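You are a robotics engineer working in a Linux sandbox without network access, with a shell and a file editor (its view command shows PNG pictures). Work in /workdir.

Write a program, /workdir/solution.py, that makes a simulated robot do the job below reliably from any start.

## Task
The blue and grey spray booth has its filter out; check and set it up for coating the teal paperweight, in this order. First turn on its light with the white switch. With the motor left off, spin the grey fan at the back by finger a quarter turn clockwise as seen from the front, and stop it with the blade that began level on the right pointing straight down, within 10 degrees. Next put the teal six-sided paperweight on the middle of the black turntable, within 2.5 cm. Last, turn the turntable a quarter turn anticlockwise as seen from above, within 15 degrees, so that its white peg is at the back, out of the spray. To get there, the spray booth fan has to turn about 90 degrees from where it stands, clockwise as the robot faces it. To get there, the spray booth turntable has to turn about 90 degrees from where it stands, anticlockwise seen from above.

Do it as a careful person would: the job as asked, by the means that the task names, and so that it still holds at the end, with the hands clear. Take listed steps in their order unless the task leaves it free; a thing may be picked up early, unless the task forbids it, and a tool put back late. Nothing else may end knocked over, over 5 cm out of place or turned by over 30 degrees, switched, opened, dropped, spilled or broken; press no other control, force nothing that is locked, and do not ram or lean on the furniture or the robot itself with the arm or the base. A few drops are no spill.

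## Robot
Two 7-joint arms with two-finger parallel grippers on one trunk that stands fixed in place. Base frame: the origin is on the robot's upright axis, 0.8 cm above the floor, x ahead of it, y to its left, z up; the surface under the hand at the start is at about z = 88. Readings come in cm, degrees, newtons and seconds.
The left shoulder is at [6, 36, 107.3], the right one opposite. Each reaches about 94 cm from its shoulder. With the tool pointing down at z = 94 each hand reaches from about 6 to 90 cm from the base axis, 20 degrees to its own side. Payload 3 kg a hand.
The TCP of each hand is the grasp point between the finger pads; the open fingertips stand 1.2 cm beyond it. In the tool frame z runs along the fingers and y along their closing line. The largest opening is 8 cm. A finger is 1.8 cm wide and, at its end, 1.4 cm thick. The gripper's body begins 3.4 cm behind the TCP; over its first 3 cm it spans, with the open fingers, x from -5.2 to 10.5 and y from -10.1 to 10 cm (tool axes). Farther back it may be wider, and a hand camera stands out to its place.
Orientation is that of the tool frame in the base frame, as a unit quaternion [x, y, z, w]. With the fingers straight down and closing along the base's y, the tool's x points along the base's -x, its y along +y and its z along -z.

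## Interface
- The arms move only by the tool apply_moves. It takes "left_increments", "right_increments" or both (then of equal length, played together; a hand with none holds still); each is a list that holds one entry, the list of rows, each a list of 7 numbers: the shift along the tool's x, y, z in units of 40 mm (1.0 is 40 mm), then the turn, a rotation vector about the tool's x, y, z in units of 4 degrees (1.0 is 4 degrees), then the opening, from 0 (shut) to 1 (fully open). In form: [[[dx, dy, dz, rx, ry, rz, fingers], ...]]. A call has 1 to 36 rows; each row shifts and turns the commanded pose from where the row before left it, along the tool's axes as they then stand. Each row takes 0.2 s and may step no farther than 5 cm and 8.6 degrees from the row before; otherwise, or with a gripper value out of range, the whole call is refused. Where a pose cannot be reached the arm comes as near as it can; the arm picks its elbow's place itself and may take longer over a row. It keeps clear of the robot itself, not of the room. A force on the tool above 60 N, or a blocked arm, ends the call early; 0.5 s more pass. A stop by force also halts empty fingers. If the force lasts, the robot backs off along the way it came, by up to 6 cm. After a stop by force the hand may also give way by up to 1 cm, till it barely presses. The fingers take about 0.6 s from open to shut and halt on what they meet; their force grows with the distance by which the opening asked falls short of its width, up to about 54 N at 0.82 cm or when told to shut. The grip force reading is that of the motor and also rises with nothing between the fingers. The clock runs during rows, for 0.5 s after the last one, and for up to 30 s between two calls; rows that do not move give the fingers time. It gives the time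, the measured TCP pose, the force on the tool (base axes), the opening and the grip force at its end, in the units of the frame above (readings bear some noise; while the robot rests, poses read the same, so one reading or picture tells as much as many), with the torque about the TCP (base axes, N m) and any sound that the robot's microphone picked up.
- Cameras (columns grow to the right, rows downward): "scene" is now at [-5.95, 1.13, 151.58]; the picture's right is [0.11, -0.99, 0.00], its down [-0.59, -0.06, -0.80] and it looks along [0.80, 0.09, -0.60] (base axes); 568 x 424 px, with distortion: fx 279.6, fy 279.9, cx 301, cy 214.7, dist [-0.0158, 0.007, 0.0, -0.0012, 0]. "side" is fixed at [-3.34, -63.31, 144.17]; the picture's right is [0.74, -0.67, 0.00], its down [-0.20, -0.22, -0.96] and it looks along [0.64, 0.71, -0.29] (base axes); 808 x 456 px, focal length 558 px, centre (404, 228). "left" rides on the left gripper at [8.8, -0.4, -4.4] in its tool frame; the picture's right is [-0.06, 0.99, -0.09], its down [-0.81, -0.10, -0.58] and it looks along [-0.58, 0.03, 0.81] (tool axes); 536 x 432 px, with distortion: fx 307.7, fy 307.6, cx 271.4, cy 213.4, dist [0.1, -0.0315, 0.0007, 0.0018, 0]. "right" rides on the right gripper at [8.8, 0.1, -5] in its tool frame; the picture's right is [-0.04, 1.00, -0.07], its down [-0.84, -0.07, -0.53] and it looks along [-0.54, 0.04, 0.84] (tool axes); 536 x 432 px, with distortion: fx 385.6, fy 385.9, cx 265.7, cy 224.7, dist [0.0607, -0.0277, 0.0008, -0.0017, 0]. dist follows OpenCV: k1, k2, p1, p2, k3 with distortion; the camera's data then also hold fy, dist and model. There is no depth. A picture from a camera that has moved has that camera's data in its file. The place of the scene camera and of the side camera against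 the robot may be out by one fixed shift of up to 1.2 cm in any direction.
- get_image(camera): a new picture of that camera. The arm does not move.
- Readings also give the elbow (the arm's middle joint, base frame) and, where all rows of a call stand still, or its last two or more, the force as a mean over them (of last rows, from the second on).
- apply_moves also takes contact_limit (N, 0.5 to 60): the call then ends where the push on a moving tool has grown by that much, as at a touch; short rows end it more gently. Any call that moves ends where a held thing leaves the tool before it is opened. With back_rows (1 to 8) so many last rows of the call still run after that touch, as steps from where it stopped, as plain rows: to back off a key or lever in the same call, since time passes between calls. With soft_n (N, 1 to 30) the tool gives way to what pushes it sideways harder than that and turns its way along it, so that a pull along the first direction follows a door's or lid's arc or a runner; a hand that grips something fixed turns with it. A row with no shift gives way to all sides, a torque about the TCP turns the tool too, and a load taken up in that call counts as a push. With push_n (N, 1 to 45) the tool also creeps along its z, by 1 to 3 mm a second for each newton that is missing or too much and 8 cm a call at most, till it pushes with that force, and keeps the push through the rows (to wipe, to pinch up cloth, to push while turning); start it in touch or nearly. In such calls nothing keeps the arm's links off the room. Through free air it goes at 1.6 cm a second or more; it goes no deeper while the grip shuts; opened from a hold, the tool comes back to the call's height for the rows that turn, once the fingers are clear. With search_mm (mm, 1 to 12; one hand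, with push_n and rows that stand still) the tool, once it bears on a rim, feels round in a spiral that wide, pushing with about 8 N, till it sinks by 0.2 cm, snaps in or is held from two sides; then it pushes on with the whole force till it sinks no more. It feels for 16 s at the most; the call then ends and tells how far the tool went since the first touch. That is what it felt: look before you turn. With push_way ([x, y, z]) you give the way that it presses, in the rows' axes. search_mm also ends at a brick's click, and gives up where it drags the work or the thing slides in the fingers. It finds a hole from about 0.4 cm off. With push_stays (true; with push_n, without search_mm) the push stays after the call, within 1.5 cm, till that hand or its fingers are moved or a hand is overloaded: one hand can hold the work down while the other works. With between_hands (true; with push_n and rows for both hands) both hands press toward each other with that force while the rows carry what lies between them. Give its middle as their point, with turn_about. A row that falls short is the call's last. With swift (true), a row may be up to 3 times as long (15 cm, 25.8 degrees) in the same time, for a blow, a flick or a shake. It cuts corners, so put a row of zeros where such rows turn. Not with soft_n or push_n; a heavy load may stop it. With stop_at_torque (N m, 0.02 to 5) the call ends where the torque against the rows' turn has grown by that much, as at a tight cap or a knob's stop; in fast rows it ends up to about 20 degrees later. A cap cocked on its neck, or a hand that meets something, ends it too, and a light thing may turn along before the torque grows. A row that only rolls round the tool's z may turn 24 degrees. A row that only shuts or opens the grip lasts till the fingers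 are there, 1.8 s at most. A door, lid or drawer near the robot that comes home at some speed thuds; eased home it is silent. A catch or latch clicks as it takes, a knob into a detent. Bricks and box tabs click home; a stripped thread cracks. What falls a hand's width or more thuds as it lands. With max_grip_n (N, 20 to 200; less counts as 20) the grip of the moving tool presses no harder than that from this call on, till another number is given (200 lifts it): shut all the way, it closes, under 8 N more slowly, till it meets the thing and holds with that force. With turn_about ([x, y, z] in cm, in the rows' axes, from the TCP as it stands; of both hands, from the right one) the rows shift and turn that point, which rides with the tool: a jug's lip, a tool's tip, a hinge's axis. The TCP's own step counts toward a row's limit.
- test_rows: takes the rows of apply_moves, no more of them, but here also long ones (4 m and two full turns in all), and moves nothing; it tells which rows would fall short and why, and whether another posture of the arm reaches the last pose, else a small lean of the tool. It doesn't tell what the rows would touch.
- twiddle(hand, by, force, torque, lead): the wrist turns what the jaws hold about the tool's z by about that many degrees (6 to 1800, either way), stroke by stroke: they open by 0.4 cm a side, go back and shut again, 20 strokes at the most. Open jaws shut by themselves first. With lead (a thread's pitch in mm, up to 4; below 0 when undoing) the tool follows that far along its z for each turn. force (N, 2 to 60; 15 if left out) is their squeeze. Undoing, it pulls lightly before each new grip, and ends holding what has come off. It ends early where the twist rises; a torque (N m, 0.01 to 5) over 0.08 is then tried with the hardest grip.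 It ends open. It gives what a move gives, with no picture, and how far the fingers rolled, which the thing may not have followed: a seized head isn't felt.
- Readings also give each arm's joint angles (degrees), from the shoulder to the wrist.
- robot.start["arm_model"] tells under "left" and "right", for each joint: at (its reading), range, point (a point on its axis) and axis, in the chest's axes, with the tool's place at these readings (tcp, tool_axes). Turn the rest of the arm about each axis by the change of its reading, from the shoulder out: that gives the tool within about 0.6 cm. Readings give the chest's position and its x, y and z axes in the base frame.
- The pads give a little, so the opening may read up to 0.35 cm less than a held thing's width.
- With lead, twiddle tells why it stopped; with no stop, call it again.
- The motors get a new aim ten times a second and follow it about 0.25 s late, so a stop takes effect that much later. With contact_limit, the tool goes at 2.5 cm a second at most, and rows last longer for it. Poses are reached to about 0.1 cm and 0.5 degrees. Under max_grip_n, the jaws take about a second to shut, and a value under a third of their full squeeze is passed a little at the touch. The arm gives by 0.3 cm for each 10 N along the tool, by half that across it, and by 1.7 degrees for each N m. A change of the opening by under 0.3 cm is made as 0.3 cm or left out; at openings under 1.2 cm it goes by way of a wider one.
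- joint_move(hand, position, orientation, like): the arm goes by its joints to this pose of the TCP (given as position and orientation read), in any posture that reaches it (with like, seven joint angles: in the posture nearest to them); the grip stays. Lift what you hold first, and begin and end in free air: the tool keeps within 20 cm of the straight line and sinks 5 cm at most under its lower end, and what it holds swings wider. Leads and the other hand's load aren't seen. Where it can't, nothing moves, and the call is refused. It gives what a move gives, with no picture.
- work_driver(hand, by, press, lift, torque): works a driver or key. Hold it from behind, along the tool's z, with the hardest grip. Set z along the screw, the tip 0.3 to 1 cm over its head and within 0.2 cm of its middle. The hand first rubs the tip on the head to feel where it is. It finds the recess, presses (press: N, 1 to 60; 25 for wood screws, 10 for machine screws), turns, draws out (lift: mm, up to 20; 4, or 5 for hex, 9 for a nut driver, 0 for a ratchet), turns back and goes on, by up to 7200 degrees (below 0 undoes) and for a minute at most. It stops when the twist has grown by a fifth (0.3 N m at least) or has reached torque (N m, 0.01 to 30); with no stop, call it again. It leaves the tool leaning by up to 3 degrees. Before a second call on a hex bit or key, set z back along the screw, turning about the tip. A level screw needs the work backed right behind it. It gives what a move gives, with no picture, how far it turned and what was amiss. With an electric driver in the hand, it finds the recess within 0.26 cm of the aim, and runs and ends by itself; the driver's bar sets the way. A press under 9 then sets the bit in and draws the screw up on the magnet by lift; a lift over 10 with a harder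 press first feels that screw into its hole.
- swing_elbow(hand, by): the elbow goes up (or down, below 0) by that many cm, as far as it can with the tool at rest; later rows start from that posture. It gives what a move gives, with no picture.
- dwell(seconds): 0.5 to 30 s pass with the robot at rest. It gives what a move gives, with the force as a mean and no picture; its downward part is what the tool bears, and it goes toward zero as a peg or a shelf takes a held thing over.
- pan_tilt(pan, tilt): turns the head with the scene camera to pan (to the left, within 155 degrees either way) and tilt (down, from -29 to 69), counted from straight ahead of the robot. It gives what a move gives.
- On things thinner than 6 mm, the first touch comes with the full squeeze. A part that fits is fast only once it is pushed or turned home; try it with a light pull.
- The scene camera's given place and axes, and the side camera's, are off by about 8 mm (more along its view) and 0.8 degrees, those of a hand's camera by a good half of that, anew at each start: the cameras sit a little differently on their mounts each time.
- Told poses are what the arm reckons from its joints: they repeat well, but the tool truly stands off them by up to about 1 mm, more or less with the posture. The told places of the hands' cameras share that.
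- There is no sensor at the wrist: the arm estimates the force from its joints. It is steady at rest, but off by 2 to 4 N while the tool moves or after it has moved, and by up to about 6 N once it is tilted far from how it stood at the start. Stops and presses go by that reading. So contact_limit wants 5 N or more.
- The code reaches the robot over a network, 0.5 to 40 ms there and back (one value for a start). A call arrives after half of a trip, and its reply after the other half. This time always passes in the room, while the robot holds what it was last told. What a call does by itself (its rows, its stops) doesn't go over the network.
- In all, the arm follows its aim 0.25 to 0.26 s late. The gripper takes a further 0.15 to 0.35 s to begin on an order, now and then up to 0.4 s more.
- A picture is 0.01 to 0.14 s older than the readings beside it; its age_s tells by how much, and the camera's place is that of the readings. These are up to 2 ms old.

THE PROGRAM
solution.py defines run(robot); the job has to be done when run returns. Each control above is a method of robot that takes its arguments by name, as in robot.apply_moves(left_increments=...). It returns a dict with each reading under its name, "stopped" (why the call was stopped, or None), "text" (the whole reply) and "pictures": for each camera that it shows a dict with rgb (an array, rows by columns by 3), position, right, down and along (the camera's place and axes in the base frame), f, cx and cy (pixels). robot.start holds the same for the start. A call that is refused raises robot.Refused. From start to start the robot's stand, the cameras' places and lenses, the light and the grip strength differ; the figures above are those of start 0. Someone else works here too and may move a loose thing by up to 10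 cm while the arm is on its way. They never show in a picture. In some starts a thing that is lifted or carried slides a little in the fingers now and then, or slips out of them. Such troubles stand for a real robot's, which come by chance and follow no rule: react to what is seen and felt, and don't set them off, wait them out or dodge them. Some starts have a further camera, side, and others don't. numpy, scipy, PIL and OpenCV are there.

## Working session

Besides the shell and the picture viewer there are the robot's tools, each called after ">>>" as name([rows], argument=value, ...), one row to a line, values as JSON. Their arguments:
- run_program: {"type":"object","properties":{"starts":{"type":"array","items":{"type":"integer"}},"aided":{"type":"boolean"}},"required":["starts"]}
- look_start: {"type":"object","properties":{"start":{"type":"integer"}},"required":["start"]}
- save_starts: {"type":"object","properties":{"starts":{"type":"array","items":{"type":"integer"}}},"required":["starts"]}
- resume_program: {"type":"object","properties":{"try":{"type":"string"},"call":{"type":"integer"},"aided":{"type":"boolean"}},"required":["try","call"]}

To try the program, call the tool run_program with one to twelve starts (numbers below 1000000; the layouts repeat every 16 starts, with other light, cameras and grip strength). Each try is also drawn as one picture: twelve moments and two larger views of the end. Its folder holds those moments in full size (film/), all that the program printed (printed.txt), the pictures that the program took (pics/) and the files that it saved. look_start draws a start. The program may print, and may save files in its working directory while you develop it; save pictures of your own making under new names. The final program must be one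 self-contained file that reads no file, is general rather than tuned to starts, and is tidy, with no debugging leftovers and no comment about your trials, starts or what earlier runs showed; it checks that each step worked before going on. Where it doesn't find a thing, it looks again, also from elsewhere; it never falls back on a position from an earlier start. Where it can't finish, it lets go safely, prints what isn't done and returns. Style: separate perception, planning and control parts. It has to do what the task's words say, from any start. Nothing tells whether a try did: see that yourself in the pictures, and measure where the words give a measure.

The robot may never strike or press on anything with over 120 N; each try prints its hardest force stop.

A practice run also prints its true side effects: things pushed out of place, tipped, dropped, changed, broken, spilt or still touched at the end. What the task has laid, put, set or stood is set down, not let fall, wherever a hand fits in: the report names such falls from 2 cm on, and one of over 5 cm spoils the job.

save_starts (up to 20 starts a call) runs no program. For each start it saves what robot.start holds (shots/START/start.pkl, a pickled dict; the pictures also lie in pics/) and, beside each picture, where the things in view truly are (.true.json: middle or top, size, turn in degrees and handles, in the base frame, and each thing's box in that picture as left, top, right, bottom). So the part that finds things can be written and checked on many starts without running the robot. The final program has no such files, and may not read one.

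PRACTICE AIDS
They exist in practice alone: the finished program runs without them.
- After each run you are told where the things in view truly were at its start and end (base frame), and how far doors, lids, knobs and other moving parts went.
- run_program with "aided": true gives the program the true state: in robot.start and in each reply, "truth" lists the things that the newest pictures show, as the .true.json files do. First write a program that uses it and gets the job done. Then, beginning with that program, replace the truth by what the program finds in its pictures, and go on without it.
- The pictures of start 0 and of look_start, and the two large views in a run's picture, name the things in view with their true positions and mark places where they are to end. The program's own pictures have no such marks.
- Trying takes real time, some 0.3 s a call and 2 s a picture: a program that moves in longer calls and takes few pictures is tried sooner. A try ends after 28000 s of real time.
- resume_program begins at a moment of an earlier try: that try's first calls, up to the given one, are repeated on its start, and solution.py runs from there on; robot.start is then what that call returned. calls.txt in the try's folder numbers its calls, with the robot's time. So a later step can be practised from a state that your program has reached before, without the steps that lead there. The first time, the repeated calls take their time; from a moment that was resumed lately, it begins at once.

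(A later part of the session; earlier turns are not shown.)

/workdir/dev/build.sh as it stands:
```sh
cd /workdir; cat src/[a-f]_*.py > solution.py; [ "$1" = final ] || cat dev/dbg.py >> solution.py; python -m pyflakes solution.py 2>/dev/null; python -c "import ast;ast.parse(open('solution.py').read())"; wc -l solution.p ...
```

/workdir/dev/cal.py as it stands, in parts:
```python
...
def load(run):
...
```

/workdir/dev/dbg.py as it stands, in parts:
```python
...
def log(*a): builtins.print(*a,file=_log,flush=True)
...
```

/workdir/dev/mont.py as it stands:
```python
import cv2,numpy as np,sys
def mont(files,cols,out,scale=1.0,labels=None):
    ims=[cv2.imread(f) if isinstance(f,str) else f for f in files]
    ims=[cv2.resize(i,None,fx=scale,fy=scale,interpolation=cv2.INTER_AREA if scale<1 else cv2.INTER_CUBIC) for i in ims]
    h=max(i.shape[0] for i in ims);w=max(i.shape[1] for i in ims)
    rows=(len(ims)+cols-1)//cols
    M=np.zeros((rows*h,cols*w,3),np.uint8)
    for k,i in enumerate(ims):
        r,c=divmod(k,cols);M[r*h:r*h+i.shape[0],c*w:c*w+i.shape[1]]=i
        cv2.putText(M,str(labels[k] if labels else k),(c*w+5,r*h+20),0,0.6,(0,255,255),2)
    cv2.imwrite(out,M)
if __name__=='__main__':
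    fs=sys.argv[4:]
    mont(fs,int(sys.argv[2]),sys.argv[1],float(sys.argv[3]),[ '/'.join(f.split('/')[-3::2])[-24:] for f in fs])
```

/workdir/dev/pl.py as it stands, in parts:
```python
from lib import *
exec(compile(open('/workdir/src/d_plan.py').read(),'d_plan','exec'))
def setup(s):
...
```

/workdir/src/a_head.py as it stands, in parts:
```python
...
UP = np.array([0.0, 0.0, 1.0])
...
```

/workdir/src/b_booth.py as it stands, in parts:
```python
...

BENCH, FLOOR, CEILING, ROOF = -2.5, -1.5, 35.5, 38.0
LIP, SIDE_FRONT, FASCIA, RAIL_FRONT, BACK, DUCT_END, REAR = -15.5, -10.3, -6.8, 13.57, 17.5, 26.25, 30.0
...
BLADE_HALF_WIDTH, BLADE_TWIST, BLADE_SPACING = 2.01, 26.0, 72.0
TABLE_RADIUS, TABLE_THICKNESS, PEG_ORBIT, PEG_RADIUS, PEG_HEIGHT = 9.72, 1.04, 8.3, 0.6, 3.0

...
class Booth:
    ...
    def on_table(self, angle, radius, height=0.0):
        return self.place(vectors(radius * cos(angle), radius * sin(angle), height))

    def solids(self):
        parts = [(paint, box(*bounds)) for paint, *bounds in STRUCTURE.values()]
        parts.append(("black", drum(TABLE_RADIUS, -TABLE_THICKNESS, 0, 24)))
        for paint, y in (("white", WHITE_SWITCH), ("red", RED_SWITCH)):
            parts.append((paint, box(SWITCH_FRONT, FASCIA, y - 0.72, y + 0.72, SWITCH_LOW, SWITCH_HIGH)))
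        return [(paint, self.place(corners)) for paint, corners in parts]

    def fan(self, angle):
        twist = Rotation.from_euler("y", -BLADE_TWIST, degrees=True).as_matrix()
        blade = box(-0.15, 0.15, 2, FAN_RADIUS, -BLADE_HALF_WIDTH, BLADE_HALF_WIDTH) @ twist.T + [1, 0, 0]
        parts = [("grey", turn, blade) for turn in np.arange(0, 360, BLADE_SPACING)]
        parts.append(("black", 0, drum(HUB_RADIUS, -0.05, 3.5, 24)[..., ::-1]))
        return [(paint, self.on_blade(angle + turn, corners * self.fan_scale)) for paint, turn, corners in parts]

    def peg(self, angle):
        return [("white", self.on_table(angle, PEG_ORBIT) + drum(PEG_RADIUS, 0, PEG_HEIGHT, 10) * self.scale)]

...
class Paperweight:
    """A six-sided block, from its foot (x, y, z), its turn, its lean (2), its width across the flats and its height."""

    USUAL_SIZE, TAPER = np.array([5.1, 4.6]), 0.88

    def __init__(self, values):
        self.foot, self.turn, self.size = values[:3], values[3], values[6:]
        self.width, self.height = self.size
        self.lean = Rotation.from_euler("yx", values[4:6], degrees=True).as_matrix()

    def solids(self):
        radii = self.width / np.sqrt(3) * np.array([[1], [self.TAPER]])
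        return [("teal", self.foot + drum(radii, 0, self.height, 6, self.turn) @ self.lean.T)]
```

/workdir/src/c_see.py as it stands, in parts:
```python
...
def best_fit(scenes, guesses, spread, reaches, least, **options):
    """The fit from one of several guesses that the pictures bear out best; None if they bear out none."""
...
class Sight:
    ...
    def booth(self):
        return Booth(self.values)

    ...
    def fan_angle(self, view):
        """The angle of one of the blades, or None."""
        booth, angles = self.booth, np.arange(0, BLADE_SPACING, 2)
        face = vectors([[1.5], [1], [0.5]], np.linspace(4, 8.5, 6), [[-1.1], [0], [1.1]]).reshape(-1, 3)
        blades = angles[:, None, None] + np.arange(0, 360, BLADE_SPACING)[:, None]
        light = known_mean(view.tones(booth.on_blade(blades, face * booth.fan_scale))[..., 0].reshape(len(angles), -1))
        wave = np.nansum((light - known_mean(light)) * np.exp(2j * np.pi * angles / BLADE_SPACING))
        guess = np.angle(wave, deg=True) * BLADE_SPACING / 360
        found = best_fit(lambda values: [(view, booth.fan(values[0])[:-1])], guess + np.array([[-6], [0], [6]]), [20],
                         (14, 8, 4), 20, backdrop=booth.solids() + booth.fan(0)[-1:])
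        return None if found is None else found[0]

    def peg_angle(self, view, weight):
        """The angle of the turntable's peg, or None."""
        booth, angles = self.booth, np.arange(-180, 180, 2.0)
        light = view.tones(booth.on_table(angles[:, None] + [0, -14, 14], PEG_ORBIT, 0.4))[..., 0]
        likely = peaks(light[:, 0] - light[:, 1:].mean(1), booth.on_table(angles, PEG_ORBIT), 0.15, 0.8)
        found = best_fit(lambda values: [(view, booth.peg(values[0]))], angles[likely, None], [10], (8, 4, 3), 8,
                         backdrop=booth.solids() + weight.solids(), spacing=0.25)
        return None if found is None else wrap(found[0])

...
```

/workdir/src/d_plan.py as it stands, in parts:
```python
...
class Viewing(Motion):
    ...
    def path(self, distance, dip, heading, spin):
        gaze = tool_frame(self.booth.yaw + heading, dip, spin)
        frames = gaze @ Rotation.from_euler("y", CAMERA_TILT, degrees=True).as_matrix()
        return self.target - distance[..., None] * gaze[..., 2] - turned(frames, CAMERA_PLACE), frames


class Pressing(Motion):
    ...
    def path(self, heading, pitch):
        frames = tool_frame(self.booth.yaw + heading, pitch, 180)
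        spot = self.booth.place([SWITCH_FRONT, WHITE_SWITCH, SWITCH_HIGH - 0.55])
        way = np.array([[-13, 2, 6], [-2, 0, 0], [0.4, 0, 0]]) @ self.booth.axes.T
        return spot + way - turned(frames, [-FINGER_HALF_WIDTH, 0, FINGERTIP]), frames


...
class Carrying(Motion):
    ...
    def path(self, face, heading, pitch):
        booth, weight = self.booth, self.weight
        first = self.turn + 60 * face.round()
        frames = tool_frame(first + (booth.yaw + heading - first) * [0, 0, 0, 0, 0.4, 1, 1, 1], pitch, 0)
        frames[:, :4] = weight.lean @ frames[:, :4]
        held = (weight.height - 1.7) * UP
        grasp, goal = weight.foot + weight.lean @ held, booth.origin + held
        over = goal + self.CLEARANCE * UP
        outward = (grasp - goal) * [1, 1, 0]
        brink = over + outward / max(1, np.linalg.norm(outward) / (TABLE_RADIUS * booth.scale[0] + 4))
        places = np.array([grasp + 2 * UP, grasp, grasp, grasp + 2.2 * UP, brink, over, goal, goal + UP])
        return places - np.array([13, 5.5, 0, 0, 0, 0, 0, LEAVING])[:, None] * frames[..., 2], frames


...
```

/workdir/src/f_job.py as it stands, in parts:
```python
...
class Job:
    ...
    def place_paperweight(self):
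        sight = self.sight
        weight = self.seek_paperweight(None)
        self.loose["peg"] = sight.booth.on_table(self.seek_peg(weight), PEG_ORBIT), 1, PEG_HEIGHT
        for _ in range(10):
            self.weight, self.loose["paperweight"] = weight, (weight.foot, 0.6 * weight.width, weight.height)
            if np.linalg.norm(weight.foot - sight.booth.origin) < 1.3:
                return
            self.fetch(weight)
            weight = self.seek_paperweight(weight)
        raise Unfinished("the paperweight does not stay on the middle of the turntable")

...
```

View /workdir/dev/m1.png

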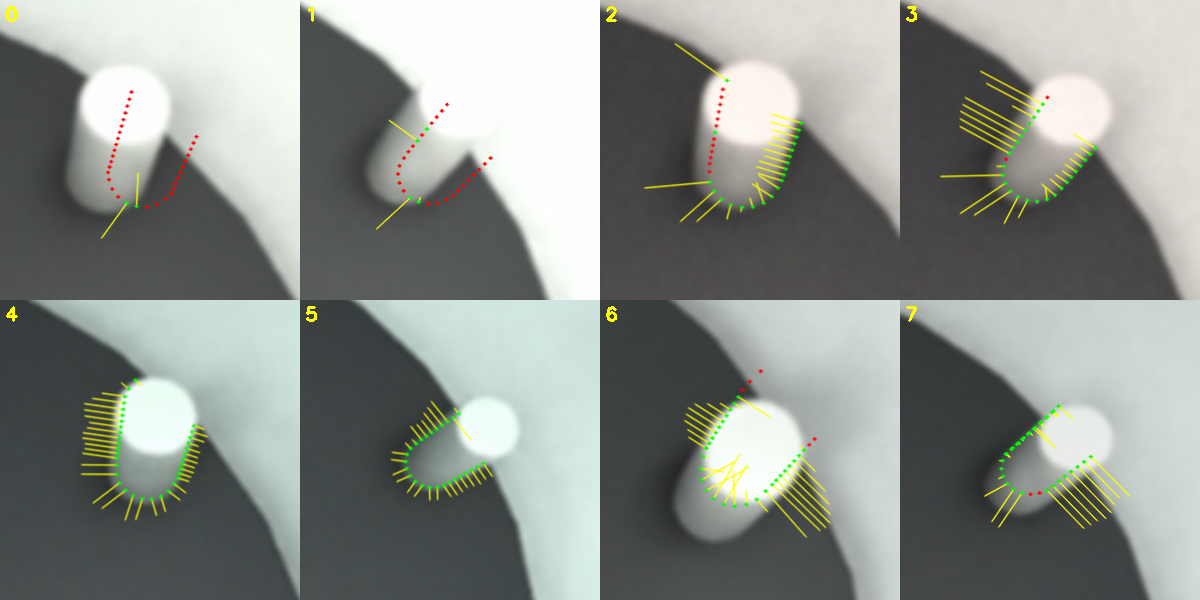

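```bash
cd /workdir && python - <<'E'
def sub(f,*pairs):
    s=open(f).read()
    for a,b in zip(pairs[::2],pairs[1::2]):
        assert a in s,a
        s=s.replace(a,b)
    open(f,'w').write(s)
open('dev/sub.py','w').write('''def sub(f,*pairs):
    s=open(f).read()
    for a,b in zip(pairs[::2],pairs[1::2]):
        assert a in s,a
        s=s.replace(a,b)
    open(f,'w').write(s)
''')
sub('src/b_booth.py',"= -2.5, -1.5","= -2.45, -1.5","8.3, 0.6, 3.0","8.25, 0.68, 3.0","np.array([5.1, 4.6]), 0.88","np.array([5.05, 4.2]), 0.92",
'''    def peg(self, angle):
        return [("white", self.on_table(angle, PEG_ORBIT)''','''    def peg(self, angle, orbit):
        return [("white", self.on_table(angle, orbit)''')
sub('src/c_see.py','''        found = best_fit(lambda values: [(view, booth.fan(values[0])[:-1])], guess + np.array([[-6], [0], [6]]), [20],
                         (14, 8, 4), 20, backdrop=booth.solids() + booth.fan(0)[-1:])
''','''
        def scenes(values):
            return [(view, [(paint, corners + values[1:]) for paint, corners in booth.fan(values[0])])]

        found = best_fit(scenes, [(guess + off, 0, 0, 0) for off in (-6, 0, 6)], [20, 0.2, 0.2, 0.2], (14, 8, 4, 3), 30,
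                         backdrop=booth.solids())
''',
'''        found = best_fit(lambda values: [(view, booth.peg(values[0]))], angles[likely, None], [10], (8, 4, 3), 8,
                         backdrop=booth.solids() + weight.solids(), spacing=0.25)
''','''        found = best_fit(lambda values: [(view, booth.peg(*values))], [(angles[i], PEG_ORBIT) for i in likely],
                         [10, 0.3], (10, 6, 4, 3), 8, backdrop=booth.solids() + weight.solids(), spacing=0.25)
''')
sub('src/d_plan.py',"held = (weight.height - 1.7) * UP","held = 0.62 * weight.height * UP")
sub('src/f_job.py',"0.6 * weight.width, weight.height)","0.6 * weight.width, 1.15 * weight.height)")
E
sh dev/build.sh
```

```text
1261 solution.py
```

>>> run_program(starts=[22,26,1,3,28,15])

```text
start 22: the program ran to its end; ended at 192 s after 117 calls; force stops 0; side effects: none; picture: runs/012_start22/film.png
truly, at the start (base frame, cm): spray booth light switch middle [48.7, -31.9, 108.9], turned to -0.0 degrees (shut 0.0, open 24.0); spray booth fan middle [74.5, -12.0, 92.8], turned to -0.0 degrees (shut 0.0, open 360.0); dull resin paperweight middle [31.3, -16.4, 78.0], turned 97.0 degrees; top of the spray booth turntable top [53.4, -14.6, 78.0], turned -83.0 degrees; spray booth turntable middle [53.4, -14.7, 77.6], turned to 0.0 degrees (shut 0.0, open 360.0); spray booth fan switch middle [48.1, -27.4, 108.9], turned to -0.0 degrees (shut 0.0, open 24.0); can of gold spray paint button middle [29.7, 10.9, 91.6], slid to -0.0 (shut 0.0, open 0.3)
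truly, at the end (base frame, cm): spray booth light switch middle [48.7, -31.9, 109.0], turned to 24.0 degrees (shut 0.0, open 24.0); spray booth fan middle [74.5, -12.0, 92.8], turned to 89.4 degrees (shut 0.0, open 360.0); dull resin paperweight middle [53.4, -14.6, 80.1], turned -119.0 degrees; top of the spray booth turntable top [53.4, -14.6, 78.0], turned 6.0 degrees; spray booth turntable middle [53.5, -14.6, 77.6], turned to 88.6 degrees (shut 0.0, open 360.0); travel tumbler middle [69.1, 49.0, 140.7], turned -6.0 degrees; travel tumbler middle [67.0, 60.1, 140.7], turned -8.0 degrees
truly, parts that move: spray booth light switch turns from 0 (shut) to 24 (open) degrees: -0 at the start, -0 to 24 on the way, 24 at the end; spray booth fan turns from 0 (shut) to 360 (open) degrees: -0 at the start, -0 to 89.4 on the way, 89.4 at the end; spray booth turntable turns from 0 (shut) to 360 (open) degrees: 0 at the start, -1.2 to 88.6 on the way, 88.6 at the end; spray booth fan switch turns from 0 (shut) to 24 (open) degrees: -0 at the start, -0 to -0 on the way, -0 at the end; can of gold spray paint button slides from 0 (shut) to 3 (open) mm: -0 at the start, -0 to -0 on the way, -0 at the end; can of clear sealer button slides from 0 (shut) to 3 (open) mm: -0 at the start, -0 to -0 on the way, -0 at the end; machine counter acrylics drawer slides from 0 (shut) to 370 (open) mm: 0 at the start, 0 to 0 on the way, 0 at the end; mug press clamp slides from 0 (shut) to 19 (open) mm: -0 at the start, -0 to -0 on the way, -0 at the end

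start 26: the program ran to its end; ended at 206 s after 127 calls; force stops 0; side effects: none; picture: runs/012_start26/film.png
truly, at the start (base frame, cm): spray booth light switch middle [48.7, -23.5, 109.6], turned to -0.0 degrees (shut 0.0, open 24.0); spray booth fan middle [74.7, -4.0, 93.5], turned to -0.0 degrees (shut 0.0, open 360.0); dull resin paperweight middle [31.6, -7.8, 78.4], turned 96.0 degrees; top of the spray booth turntable top [53.6, -6.3, 78.6], turned -84.0 degrees; spray booth turntable middle [53.6, -6.4, 78.2], turned to 0.0 degrees (shut 0.0, open 360.0); spray booth fan switch middle [48.2, -19.0, 109.6], turned to -0.0 degrees (shut 0.0, open 24.0); can of clear sealer button middle [46.3, 23.2, 92.3], slid to -0.0 (shut 0.0, open 0.3); can of gold spray paint button middle [29.9, 19.8, 92.3], slid to -0.0 (shut 0.0, open 0.3)
truly, at the end (base frame, cm): spray booth light switch middle [48.7, -23.5, 109.7], turned to 24.0 degrees (shut 0.0, open 24.0); dull resin paperweight middle [53.6, -6.4, 80.5], turned -156.0 degrees; top of the spray booth turntable top [53.6, -6.3, 78.6], turned 6.0 degrees; spray booth turntable middle [53.7, -6.3, 78.2], turned to 89.8 degrees (shut 0.0, open 360.0); travel tumbler middle [70.0, 56.7, 141.4], turned -6.0 degrees; travel tumbler middle [68.0, 67.8, 141.4], turned -9.0 degrees
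truly, parts that move: spray booth light switch turns from 0 (shut) to 24 (open) degrees: -0 at the start, -0 to 24 on the way, 24 at the end; spray booth fan turns from 0 (shut) to 360 (open) degrees: -0 at the start, -0 to 88.6 on the way, 88.6 at the end; spray booth turntable turns from 0 (shut) to 360 (open) degrees: 0 at the start, -0.1 to 89.8 on the way, 89.8 at the end; spray booth fan switch turns from 0 (shut) to 24 (open) degrees: -0 at the start, -0 to -0 on the way, -0 at the end; can of clear sealer button slides from 0 (shut) to 3 (open) mm: -0 at the start, -0 to -0 on the way, -0 at the end; can of gold spray paint button slides from 0 (shut) to 3 (open) mm: -0 at the start, -0 to -0 on the way, -0 at the end; machine counter acrylics drawer slides from 0 (shut) to 368 (open) mm: 0 at the start, 0 to 0 on the way, 0 at the end; mug press clamp slides from 0 (shut) to 19 (open) mm: -0 at the start, -0 to -0 on the way, -0 at the end

start 1: the program ran to its end; ended at 288 s after 185 calls; force stops 0; side effects: none; picture: runs/012_start1/film.png
truly, at the start (base frame, cm): spray booth light switch middle [47.8, -25.0, 114.3], turned to -0.0 degrees (shut 0.0, open 24.0); spray booth fan middle [77.3, -10.7, 97.6], turned to 0.0 degrees (shut 0.0, open 360.0); dull resin paperweight middle [33.9, -6.2, 82.1], turned 85.0 degrees; top of the spray booth turntable top [56.0, -8.9, 82.1], turned -95.0 degrees; spray booth turntable middle [56.0, -9.0, 81.7], turned to 0.0 degrees (shut 0.0, open 360.0); spray booth fan switch middle [48.2, -20.4, 114.3], turned to -0.0 degrees (shut 0.0, open 24.0); can of clear sealer button middle [53.8, 17.2, 96.3], slid to -0.0 (shut 0.0, open 0.3); can of gold spray paint button middle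 [39.3, 21.7, 96.3], slid to -0.0 (shut 0.0, open 0.3); can of clear sealer middle [53.8, 17.2, 87.6], turned -55.0 degrees; can of gold spray paint middle [39.3, 21.7, 87.6], turned -86.0 degrees
truly, at the end (base frame, cm): spray booth light switch middle [47.8, -25.0, 114.5], turned to 24.0 degrees (shut 0.0, open 24.0); spray booth fan middle [77.3, -10.7, 97.6], turned to 90.9 degrees (shut 0.0, open 360.0); dull resin paperweight middle [56.1, -8.8, 84.3], turned -146.0 degrees; top of the spray booth turntable top [56.0, -8.9, 82.1], turned -4.0 degrees; spray booth turntable middle [56.1, -8.9, 81.7], turned to 91.1 degrees (shut 0.0, open 360.0); spray booth fan switch middle [48.2, -20.4, 114.3], turned to -0.0 degrees (shut 0.0, open 24.0)
truly, parts that move: spray booth light switch turns from 0 (shut) to 24 (open) degrees: -0 at the start, -0 to 24 on the way, 24 at the end; spray booth fan turns from 0 (shut) to 360 (open) degrees: 0 at the start, 0 to 90.9 on the way, 90.9 at the end; spray booth turntable turns from 0 (shut) to 360 (open) degrees: 0 at the start, -0.1 to 91.3 on the way, 91.1 at the end; spray booth fan switch turns from 0 (shut) to 24 (open) degrees: -0 at the start, -0 to -0 on the way, -0 at the end; can of clear sealer button slides from 0 (shut) to 3 (open) mm: -0 at the start, -0 to -0 on the way, -0 at the end; can of gold spray paint button slides from 0 (shut) to 3 (open) mm: -0 at the start, -0 to -0 on the way, -0 at the end; machine counter acrylics drawer slides from 0 (shut) to 372 (open) mm: 0 at the start, 0 to 0 on the way, 0 at the end; mug press clamp slides from 0 (shut) to 19 (open) mm: -0 at the start, -0 to -0 on the way, -0 at the end

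start 3: the program ran to its end; ended at 154 s after 87 calls; force stops 0; side effects: none; picture: runs/012_start3/film.png
truly, at the start (base frame, cm): spray booth light switch middle [60.2, -29.6, 119.2], turned to -0.0 degrees (shut 0.0, open 24.0); spray booth fan middle [88.0, -11.4, 101.7], turned to 0.0 degrees (shut 0.0, open 360.0); dull resin paperweight middle [43.7, -12.5, 85.5], turned 93.0 degrees; top of the spray booth turntable top [66.3, -12.4, 85.6], turned -87.0 degrees; spray booth turntable middle [66.3, -12.5, 85.2], turned to 0.0 degrees (shut 0.0, open 360.0); spray booth fan switch middle [60.0, -24.9, 119.2], turned to -0.0 degrees (shut 0.0, open 24.0); can of gold spray paint button middle [46.5, 16.4, 100.4], slid to -0.0 (shut 0.0, open 0.3)
truly, at the end (base frame, cm): spray booth light switch middle [60.2, -29.6, 119.3], turned to 24.0 degrees (shut 0.0, open 24.0); spray booth fan middle [88.0, -11.4, 101.7], turned to 89.2 degrees (shut 0.0, open 360.0); dull resin paperweight middle [66.4, -12.4, 87.8], turned -148.0 degrees; top of the spray booth turntable top [66.3, -12.4, 85.6], turned 1.0 degrees; spray booth turntable middle [66.4, -12.4, 85.2], turned to 88.2 degrees (shut 0.0, open 360.0)
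truly, parts that move: spray booth light switch turns from 0 (shut) to 24 (open) degrees: -0 at the start, -0 to 24 on the way, 24 at the end; spray booth fan turns from 0 (shut) to 360 (open) degrees: 0 at the start, 0 to 89.2 on the way, 89.2 at the end; spray booth turntable turns from 0 (shut) to 360 (open) degrees: 0 at the start, 0 to 88.2 on the way, 88.2 at the end; spray booth fan switch turns from 0 (shut) to 24 (open) degrees: -0 at the start, -0 to -0 on the way, -0 at the end; can of gold spray paint button slides from 0 (shut) to 3 (open) mm: -0 at the start, -0 to -0 on the way, -0 at the end; can of clear sealer button slides from 0 (shut) to 3 (open) mm: -0 at the start, -0 to -0 on the way, -0 at the end; mug press clamp slides from 0 (shut) to 19 (open) mm: -0 at the start, -0 to -0 on the way, -0 at the end; machine counter acrylics drawer slides from 0 (shut) to 377 (open) mm: 0 at the start, 0 to 0 on the way, 0 at the end

start 28: the program ran to its end; ended at 192 s after 135 calls; force stops 0; side effects: none; picture: runs/012_start28/film.png
truly, at the start (base frame, cm): spray booth light switch middle [58.9, -26.0, 139.7], turned to -0.0 degrees (shut 0.0, open 24.0); spray booth fan middle [93.3, -10.6, 119.3], turned to 0.0 degrees (shut 0.0, open 360.0); dull resin paperweight middle [43.6, -3.9, 100.4], turned 83.0 degrees; top of the spray booth turntable top [68.9, -7.8, 100.5], turned -97.0 degrees; spray booth turntable middle [68.9, -8.0, 100.0], turned to 0.0 degrees (shut 0.0, open 360.0); spray booth fan switch middle [59.5, -20.7, 139.7], turned to -0.0 degrees (shut 0.0, open 24.0); can of gold spray paint button middle [51.8, 27.8, 117.8], slid to -0.0 (shut 0.0, open 0.3)
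truly, at the end (base frame, cm): spray booth light switch middle [58.9, -26.0, 139.9], turned to 24.0 degrees (shut 0.0, open 24.0); spray booth fan middle [93.3, -10.6, 119.3], turned to 89.3 degrees (shut 0.0, open 360.0); dull resin paperweight middle [43.6, -3.9, 100.4], turned 83.0 degrees; top of the spray booth turntable top [68.9, -7.8, 100.5], turned -97.0 degrees; spray booth turntable middle [68.9, -8.0, 100.0], turned to 0.0 degrees (shut 0.0, open 360.0); spray booth fan switch middle [59.5, -20.7, 139.7], turned to -0.0 degrees (shut 0.0, open 24.0); can of gold spray paint button middle [51.8, 27.8, 117.8], slid to -0.0 (shut 0.0, open 0.3)
truly, parts that move: spray booth light switch turns from 0 (shut) to 24 (open) degrees: -0 at the start, -0 to 24 on the way, 24 at the end; spray booth fan turns from 0 (shut) to 360 (open) degrees: 0 at the start, 0 to 89.3 on the way, 89.3 at the end; spray booth turntable turns from 0 (shut) to 360 (open) degrees: 0 at the start, 0 to 0 on the way, 0 at the end; spray booth fan switch turns from 0 (shut) to 24 (open) degrees: -0 at the start, -0 to -0 on the way, -0 at the end; can of gold spray paint button slides from 0 (shut) to 3 (open) mm: -0 at the start, -0 to -0 on the way, -0 at the end; can of clear sealer button slides from 0 (shut) to 3 (open) mm: -0 at the start, -0 to -0 on the way, -0 at the end; machine counter acrylics drawer slides from 0 (shut) to 427 (open) mm: 0 at the start, 0 to 0 on the way, 0 at the end; mug press clamp slides from 0 (shut) to 22 (open) mm: -0 at the start, -0 to -0 on the way, -0 at the end
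Not done: placing the paperweight, turning the turntable (the paperweight does not stay on the middle of the turntable).

start 15: the program ran to its end; ended at 162 s after 91 calls; force stops 0; side effects: none; picture: runs/012_start15/film.png
truly, at the start (base frame, cm): spray booth light switch middle [49.8, -13.9, 118.0], turned to -0.0 degrees (shut 0.0, open 24.0); spray booth fan middle [77.7, 5.5, 100.7], turned to 0.0 degrees (shut 0.0, open 360.0); dull resin paperweight middle [32.4, 3.2, 84.5], turned 94.0 degrees; top of the spray booth turntable top [55.6, 3.9, 84.7], turned -86.0 degrees; spray booth turntable middle [55.6, 3.8, 84.2], turned to 0.0 degrees (shut 0.0, open 360.0); spray booth fan switch middle [49.4, -9.1, 118.0], turned to -0.0 degrees (shut 0.0, open 24.0); can of clear sealer button middle [46.8, 35.6, 99.4], slid to -0.0 (shut 0.0, open 0.3); can of gold spray paint button middle [33.9, 32.4, 99.4], slid to -0.0 (shut 0.0, open 0.3)
truly, at the end (base frame, cm): spray booth light switch middle [49.8, -13.9, 118.2], turned to 24.0 degrees (shut 0.0, open 24.0); spray booth fan middle [77.7, 5.5, 100.7], turned to 88.9 degrees (shut 0.0, open 360.0); dull resin paperweight middle [55.4, 3.9, 86.8], turned 160.0 degrees; top of the spray booth turntable top [55.6, 3.9, 84.7], turned 6.0 degrees; spray booth turntable middle [55.7, 3.9, 84.2], turned to 91.6 degrees (shut 0.0, open 360.0)
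truly, parts that move: spray booth light switch turns from 0 (shut) to 24 (open) degrees: -0 at the start, -0 to 24 on the way, 24 at the end; spray booth fan turns from 0 (shut) to 360 (open) degrees: 0 at the start, 0 to 88.9 on the way, 88.9 at the end; spray booth turntable turns from 0 (shut) to 360 (open) degrees: 0 at the start, 0 to 91.7 on the way, 91.6 at the end; spray booth fan switch turns from 0 (shut) to 24 (open) degrees: -0 at the start, -0 to -0 on the way, -0 at the end; can of clear sealer button slides from 0 (shut) to 3 (open) mm: -0 at the start, -0 to -0 on the way, -0 at the end; can of gold spray paint button slides from 0 (shut) to 3 (open) mm: -0 at the start, -0 to -0 on the way, -0 at the end; machine counter acrylics drawer slides from 0 (shut) to 385 (open) mm: 0 at the start, 0 to 0 on the way, 0 at the end; machine counter clay drawer slides from 0 (shut) to 385 (open) mm: 0 at the start, 0 to 0 on the way, 0 at the end
```

```bash
cd /workdir && for s in 28 1 22; do echo == $s; sed -n '/^paperweight/,$p' runs/012_start$s/log.txt | grep -v '^    [0-9]* \(jm\|img\)\|^go True' | grep -v '^    .* t [0-9.]*  $' | cut -c1-170 | head -44; done
```

```text
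== 28
paperweight None (0.0s)
plan Viewing right margin 4.00 [42.21 67.61  0.65 94.05] [ 37.   4.  29.  81. -33. 121. -18.] by  (0.3s)
paperweight [43.56 -3.86 97.78] turn -7.0 size [5.39 4.5 ] lean [-0.  0.] {} (0.1s)
peg_angle (np.float64(-89.46670775845315), None) (0.0s)
plan Carrying right margin 2.00 [ -0.5  -23.02  49.35] [ 37.  10.  27. 100. -34.  99. -45.] by  (1.5s)
paperweight None (0.1s)
paperweight [ 32.24 -23.33  97.79] turn 23.7 size [5.43 4.49] lean [0. 0.] {} (0.1s)
plan Carrying right margin 2.00 [ -0.5  -18.1   47.97] [ 31. -16.  19. 128. -18. 102. -34.] by  (1.7s)
paperweight [ 28.06 -36.72  97.78] turn 23.8 size [5.21 4.49] lean [ 0. -0.] {} (0.1s)
paperweight [ 28.08 -36.74  97.78] turn 22.3 size [5.24 4.48] lean [ 0. -0.] {} (0.1s)
plan Carrying right margin 1.20 [ -1.53 -26.59  32.6 ] [ 53. -24.  -4. 145. -30. 110. -29.] by  (1.7s)
paperweight None (0.2s)
paperweight [ 24.93 -23.2   97.79] turn -37.8 size [5.23 4.48] lean [-0. -0.] {} (0.2s)
plan Carrying right margin 2.00 [ -1.5  -18.15  51.3 ] [ 44. -26.  12. 136. -13. 104. -28.] by  (1.7s)
paperweight None (0.1s)
paperweight None (0.1s)
plan Viewing right margin 4.00 [41.04 68.79  2.57 77.47] [ 40.  -3.  25.  93. -37. 112. -34.] by  (0.3s)
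paperweight [43.56 -3.82 97.79] turn -6.9 size [5.37 4.49] lean [0. 0.] {} (0.1s)
plan Carrying right margin 2.00 [ -0.5  -21.43  49.88] [ 39.   9.  24. 101. -33.  98. -46.] by  (1.6s)
paperweight None (0.1s)
paperweight None (0.1s)
plan Viewing right margin 4.00 [41.24 71.42  1.34 67.7 ] [ 39.  -5.  26.  94. -38. 109. -44.] by  (0.3s)
paperweight [43.59 -3.88 97.79] turn -6.6 size [5.41 4.46] lean [-0. -0.] {} (0.1s)
plan Carrying right margin 2.00 [ -0.5  -21.72  50.64] [ 38.   9.  24. 102. -33.  97. -46.] by  (1.6s)
paperweight None (0.1s)
paperweight None (0.1s)
plan Viewing right margin 4.00 [41.55 72.07  2.   66.54] [ 38.  -5.  27.  94. -38. 109. -46.] by  (0.3s)
paperweight [43.55 -3.85 97.79] turn -6.4 size [5.4  4.46] lean [ 0. -0.] {} (0.1s)
plan Carrying right margin 2.00 [ -0.5  -23.03  50.42] [ 38.   9.  25. 102. -33.  98. -46.] by  (1.5s)
paperweight [ 32.24 -22.95  97.79] turn -36.9 size [5.45 4.45] lean [-0.  0.] {} (0.1s)
paperweight None (0.1s)
plan Viewing right margin 4.00 [41.12 71.57  0.95 66.17] [ 39.  -5.  26.  95. -39. 109. -45.] by  (0.2s)
paperweight [43.54 -3.87 97.79] turn -6.2 size [5.42 4.43] lean [-0.  0.] {} (0.1s)
plan Carrying right margin 2.00 [ -0.5  -21.42  50.71] [ 39.   8.  24. 102. -33.  97. -47.] by  (1.5s)
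paperweight [ 32.23 -22.91  97.79] turn 22.9 size [5.44 4.43] lean [-0.  0.] {} (0.1s)
paperweight None (0.1s)
plan Viewing right margin 4.00 [41.44 71.55  2.23 69.4 ] [ 39.  -5.  25.  93. -38. 110. -43.] by  (0.3s)
paperweight [43.58 -3.84 97.79] turn -6.8 size [5.4 4.4] lean [-0. -0.] {} (0.1s)
plan Carrying right margin 2.00 [ -0.5  -23.12  50.3 ] [ 38.   9.  25. 101. -33.  98. -46.] by  (1.5s)
paperweight None (0.1s)
paperweight None (0.1s)
plan Viewing right margin 4.00 [41.29 71.35  1.71 68.55] [ 39.  -5.  26.  94. -38. 110. -43.] by  (0.3s)
paperweight [43.56 -3.82 97.79] turn -6.4 size [5.43 4.4 ] lean [ 0. -0.] {} (0.1s)
plan Carrying right margin 2.00 [ -0.5  -21.82  50.64] [ 37.   9.  26. 102. -33.  97. -46.] by  (1.6s)
== 1
paperweight None (0.0s)
plan Viewing left margin 4.00 [ 42.88  68.44  -0.19 170.55] [ 40. -12.  14. 119.  16.  77.  53.] by  (0.2s)
paperweight [33.88 -6.09 79.88] turn -5.3 size [4.75 3.77] lean [-0.  0.] {} (0.2s)
peg_angle (None, None) (0.0s)
plan Viewing left margin 4.00 [30.06 57.74 -0.03 -6.14] [ 37.   9.  28. 135. -98.  58. -38.] by  (0.3s)
peg_angle (np.float64(-89.91576448102255), None) (0.0s)
plan Carrying left margin 1.56 [  0.24 -22.41  57.6 ] [ 69.  -6.  -1. 148. -56.  35. -71.] by  (1.5s)
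paperweight [33.75 -6.24 79.88] turn -5.5 size [4.75 3.77] lean [ 0.01 -0.  ] {} (0.1s)
paperweight [33.79 -6.29 79.88] turn -4.7 size [4.76 3.77] lean [ 0. -0.] {} (0.1s)
    101 mv left [42.82, -7.31, 85.62] [ 55.  21.  -8. 129. -81.  15. -68.] F [0.2, -0.2, -1.4] op 2.08 t 170.1 stopped in row 8 (left hand): the held thing left the tool;
paperweight [37.98 -5.37 79.88] turn -13.5 size [4.77 3.7 ] lean [ 0. -0.] {} (0.1s)
plan Carrying left margin 1.51 [ -0.3  -21.44  58.03] [ 52.  -6.   6. 150. -61.  25. -81.] by  (1.6s)
paperweight [38.02 -5.4  79.88] turn -14.0 size [4.75 3.7 ] lean [ 0. -0.] {} (0.1s)
paperweight [ 34.39 -12.88  79.88] turn -13.6 size [4.79 3.67] lean [0. 0.] {} (0.1s)
paperweight [ 34.45 -12.83  79.88] turn -13.5 size [4.79 3.67] lean [ 0. -0.] {} (0.1s)
plan Carrying left margin 1.54 [ -0.13 -22.03  57.71] [ 62.   2.   6. 140. -57.  31. -77.] by  (1.6s)
paperweight None (0.1s)
paperweight [ 34.48 -12.76  79.88] turn -13.8 size [4.77 3.67] lean [ 0.01 -0.  ] {} (0.2s)
plan Carrying left margin 1.54 [ -0.07 -22.06  57.78] [ 57.   2.  11. 140. -57.  31. -78.] by  (1.7s)
paperweight None (0.1s)
paperweight None (0.1s)
plan Viewing left margin 4.00 [42.15 84.31  2.67 25.99] [  59.  -28.    3.  146.  -38.   35. -120.] by  (0.3s)
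paperweight [ 34.46 -12.67  79.88] turn -12.9 size [4.85 3.66] lean [-0.  0.] {} (0.2s)
plan Carrying left margin 1.56 [  0.02 -22.39  57.66] [ 66.   2.   3. 140. -57.  32. -76.] by  (1.5s)
paperweight None (0.1s)
paperweight None (0.1s)
plan Viewing left margin 4.00 [40.47 84.89 -1.42 17.2 ] [  54.  -26.    8.  146.  -38.   35. -115.] by  (0.3s)
paperweight [ 23.63 -35.6   79.87] turn 23.6 size [4.29 3.34] lean [0. 0.] {} (0.1s)
plan Carrying left margin 0.71 [ -2.21 -22.74  42.2 ] [  26.   35.   38.  127.  -40.  -16. -182.] by  (1.6s)
plan Carrying right margin 0.35 [ -1.5  -18.11  32.19] [ 31.  -5.  23. 158. -24.  81. -15.] by  (1.5s)
paperweight None (0.1s)
paperweight None (0.1s)
plan Viewing left margin 4.00 [46.45 85.    1.12 40.26] [  55.  -33.    4.  146.  -18.   32. -154.] by  (0.3s)
paperweight [ 34.42 -12.64  79.89] turn -11.3 size [4.85 3.38] lean [-0. -0.] {} (0.1s)
plan Carrying left margin 1.56 [ -0.06 -22.43  57.91] [ 67.   2.   3. 139. -56.  33. -75.] by  (1.4s)
paperweight [ 34.52 -12.74  79.88] turn -14.2 size [4.83 3.39] lean [ 0. -0.] {} (0.2s)
paperweight [ 34.41 -12.74  79.88] turn -13.5 size [4.9  3.41] lean [-0. -0.] {} (0.1s)
    166 mv left [55.95, -8.93, 84.2] [  38.   36.   -2.  111.  -68.    4. -103.] F [1.0, -0.7, -1.2] op 4.55 t 258.6 stopped in row 9 (left hand): the force on the tool c
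paperweight [56.05 -9.06 82.09] turn -27.1 size [4.83 3.38] lean [-0. -0.] {} (0.1s)
peg_angle (np.float64(-90.55462816135999), None) (0.0s)
plan Dragging left margin 1.74 [ 15.99   0.19  41.83 183.49] [ 34.  16.  13. 127. -91.  36. -55.] by 90.55462816135999 (2.2s)
    175 mv left [50.9, -3.8, 83.61] [  35.   28.   11.  123. -103.   38.  -42.] F [2.1, 0.1, -2.8] op 0.0 t 272.3 stopped in row 10 (left hand): the force on the tool cha
peg_angle (np.float64(0.44926523543850294), None) (0.0s)
== 22
paperweight None (0.0s)
plan Viewing left margin 4.00 [ 43.03  71.86  -0.46 179.39] [ 45.   8.  18. 101.  13.  77.  66.] by  (0.3s)
paperweight [ 31.21 -16.35  75.76] turn 6.9 size [4.8  3.63] lean [-0.  0.] {} (0.1s)
peg_angle (None, None) (0.0s)
plan Viewing left margin 4.00 [32.31 59.9  -1.34 44.92] [  39.    9.   21.  133. -111.   37.  -69.] by  (0.3s)
peg_angle (np.float64(-88.90769015969659), None) (0.0s)
plan Carrying left margin 1.15 [-0.68 -4.61 44.59] [  63.    7.    2.  141. -148.   16.  -23.] by  (1.7s)
paperweight [ 31.32 -16.39  75.76] turn 6.9 size [4.8  3.62] lean [0. 0.] {} (0.2s)
paperweight [ 31.28 -16.34  75.76] turn 7.3 size [4.84 3.61] lean [ 0. -0.] {} (0.2s)
    97 mv left [53.36, -14.55, 80.14] [ 59.  44. -10. 102. -78.  30. -55.] F [2.2, 0.4, 1.1] op 4.53 t 159.4 stopped in row 9 (left hand): the force on the tool changed b
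paperweight [ 53.41 -14.48  77.89] turn 2.0 size [4.8  3.58] lean [-0. -0.] {} (0.1s)
peg_angle (np.float64(-90.7357038571286), None) (0.0s)
plan Dragging left margin 1.80 [ 12.07   0.08  38.15 185.57] [ 44.  29.  15. 115. -81.  57. -46.] by 90.7357038571286 (2.2s)
    106 mv left [47.03, -10.81, 79.45] [ 47.  40.  13. 111. -87.  56. -39.] F [1.5, -0.4, -0.1] op 0.0 t 173.9 stopped in row 8 (left hand): the force on the tool changed
peg_angle (np.float64(-0.7695428456150069), None) (0.0s)
```

```bash
cd /workdir && cat > dev/fail.py <<'E'
import sys,re,pickle,numpy as np
sys.path.insert(0,'/workdir/dev')
from mont import mont
ims=[];lab=[]
for run in sys.argv[3:]:
    n=None;k=0
    for l in open(f'/workdir/runs/{run}/log.txt'):
        m=re.match(r'\s+(\d+) img',l)
        if m: n=int(m[1])
        if re.match(sys.argv[1],l) and k<int(sys.argv[2]):
            k+=1;p=list(pickle.load(open(f'/workdir/runs/{run}/v{n:03d}.pkl','rb'))['pictures'].values())[0];ims.append(np.ascontiguousarray(p['rgb'][...,::-1]));lab.append(f'{run[9:]}:{n} {l[:3]} {l[11:22]}')
mont(ims,4,'/workdir/dev/m1.png',.7,lab)
E
python dev/fail.py 'paperweight (None|\[ 32.2|\[ 2)|peg_angle .None' 6 012_start28 012_start1
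```

```text
(no output)
```

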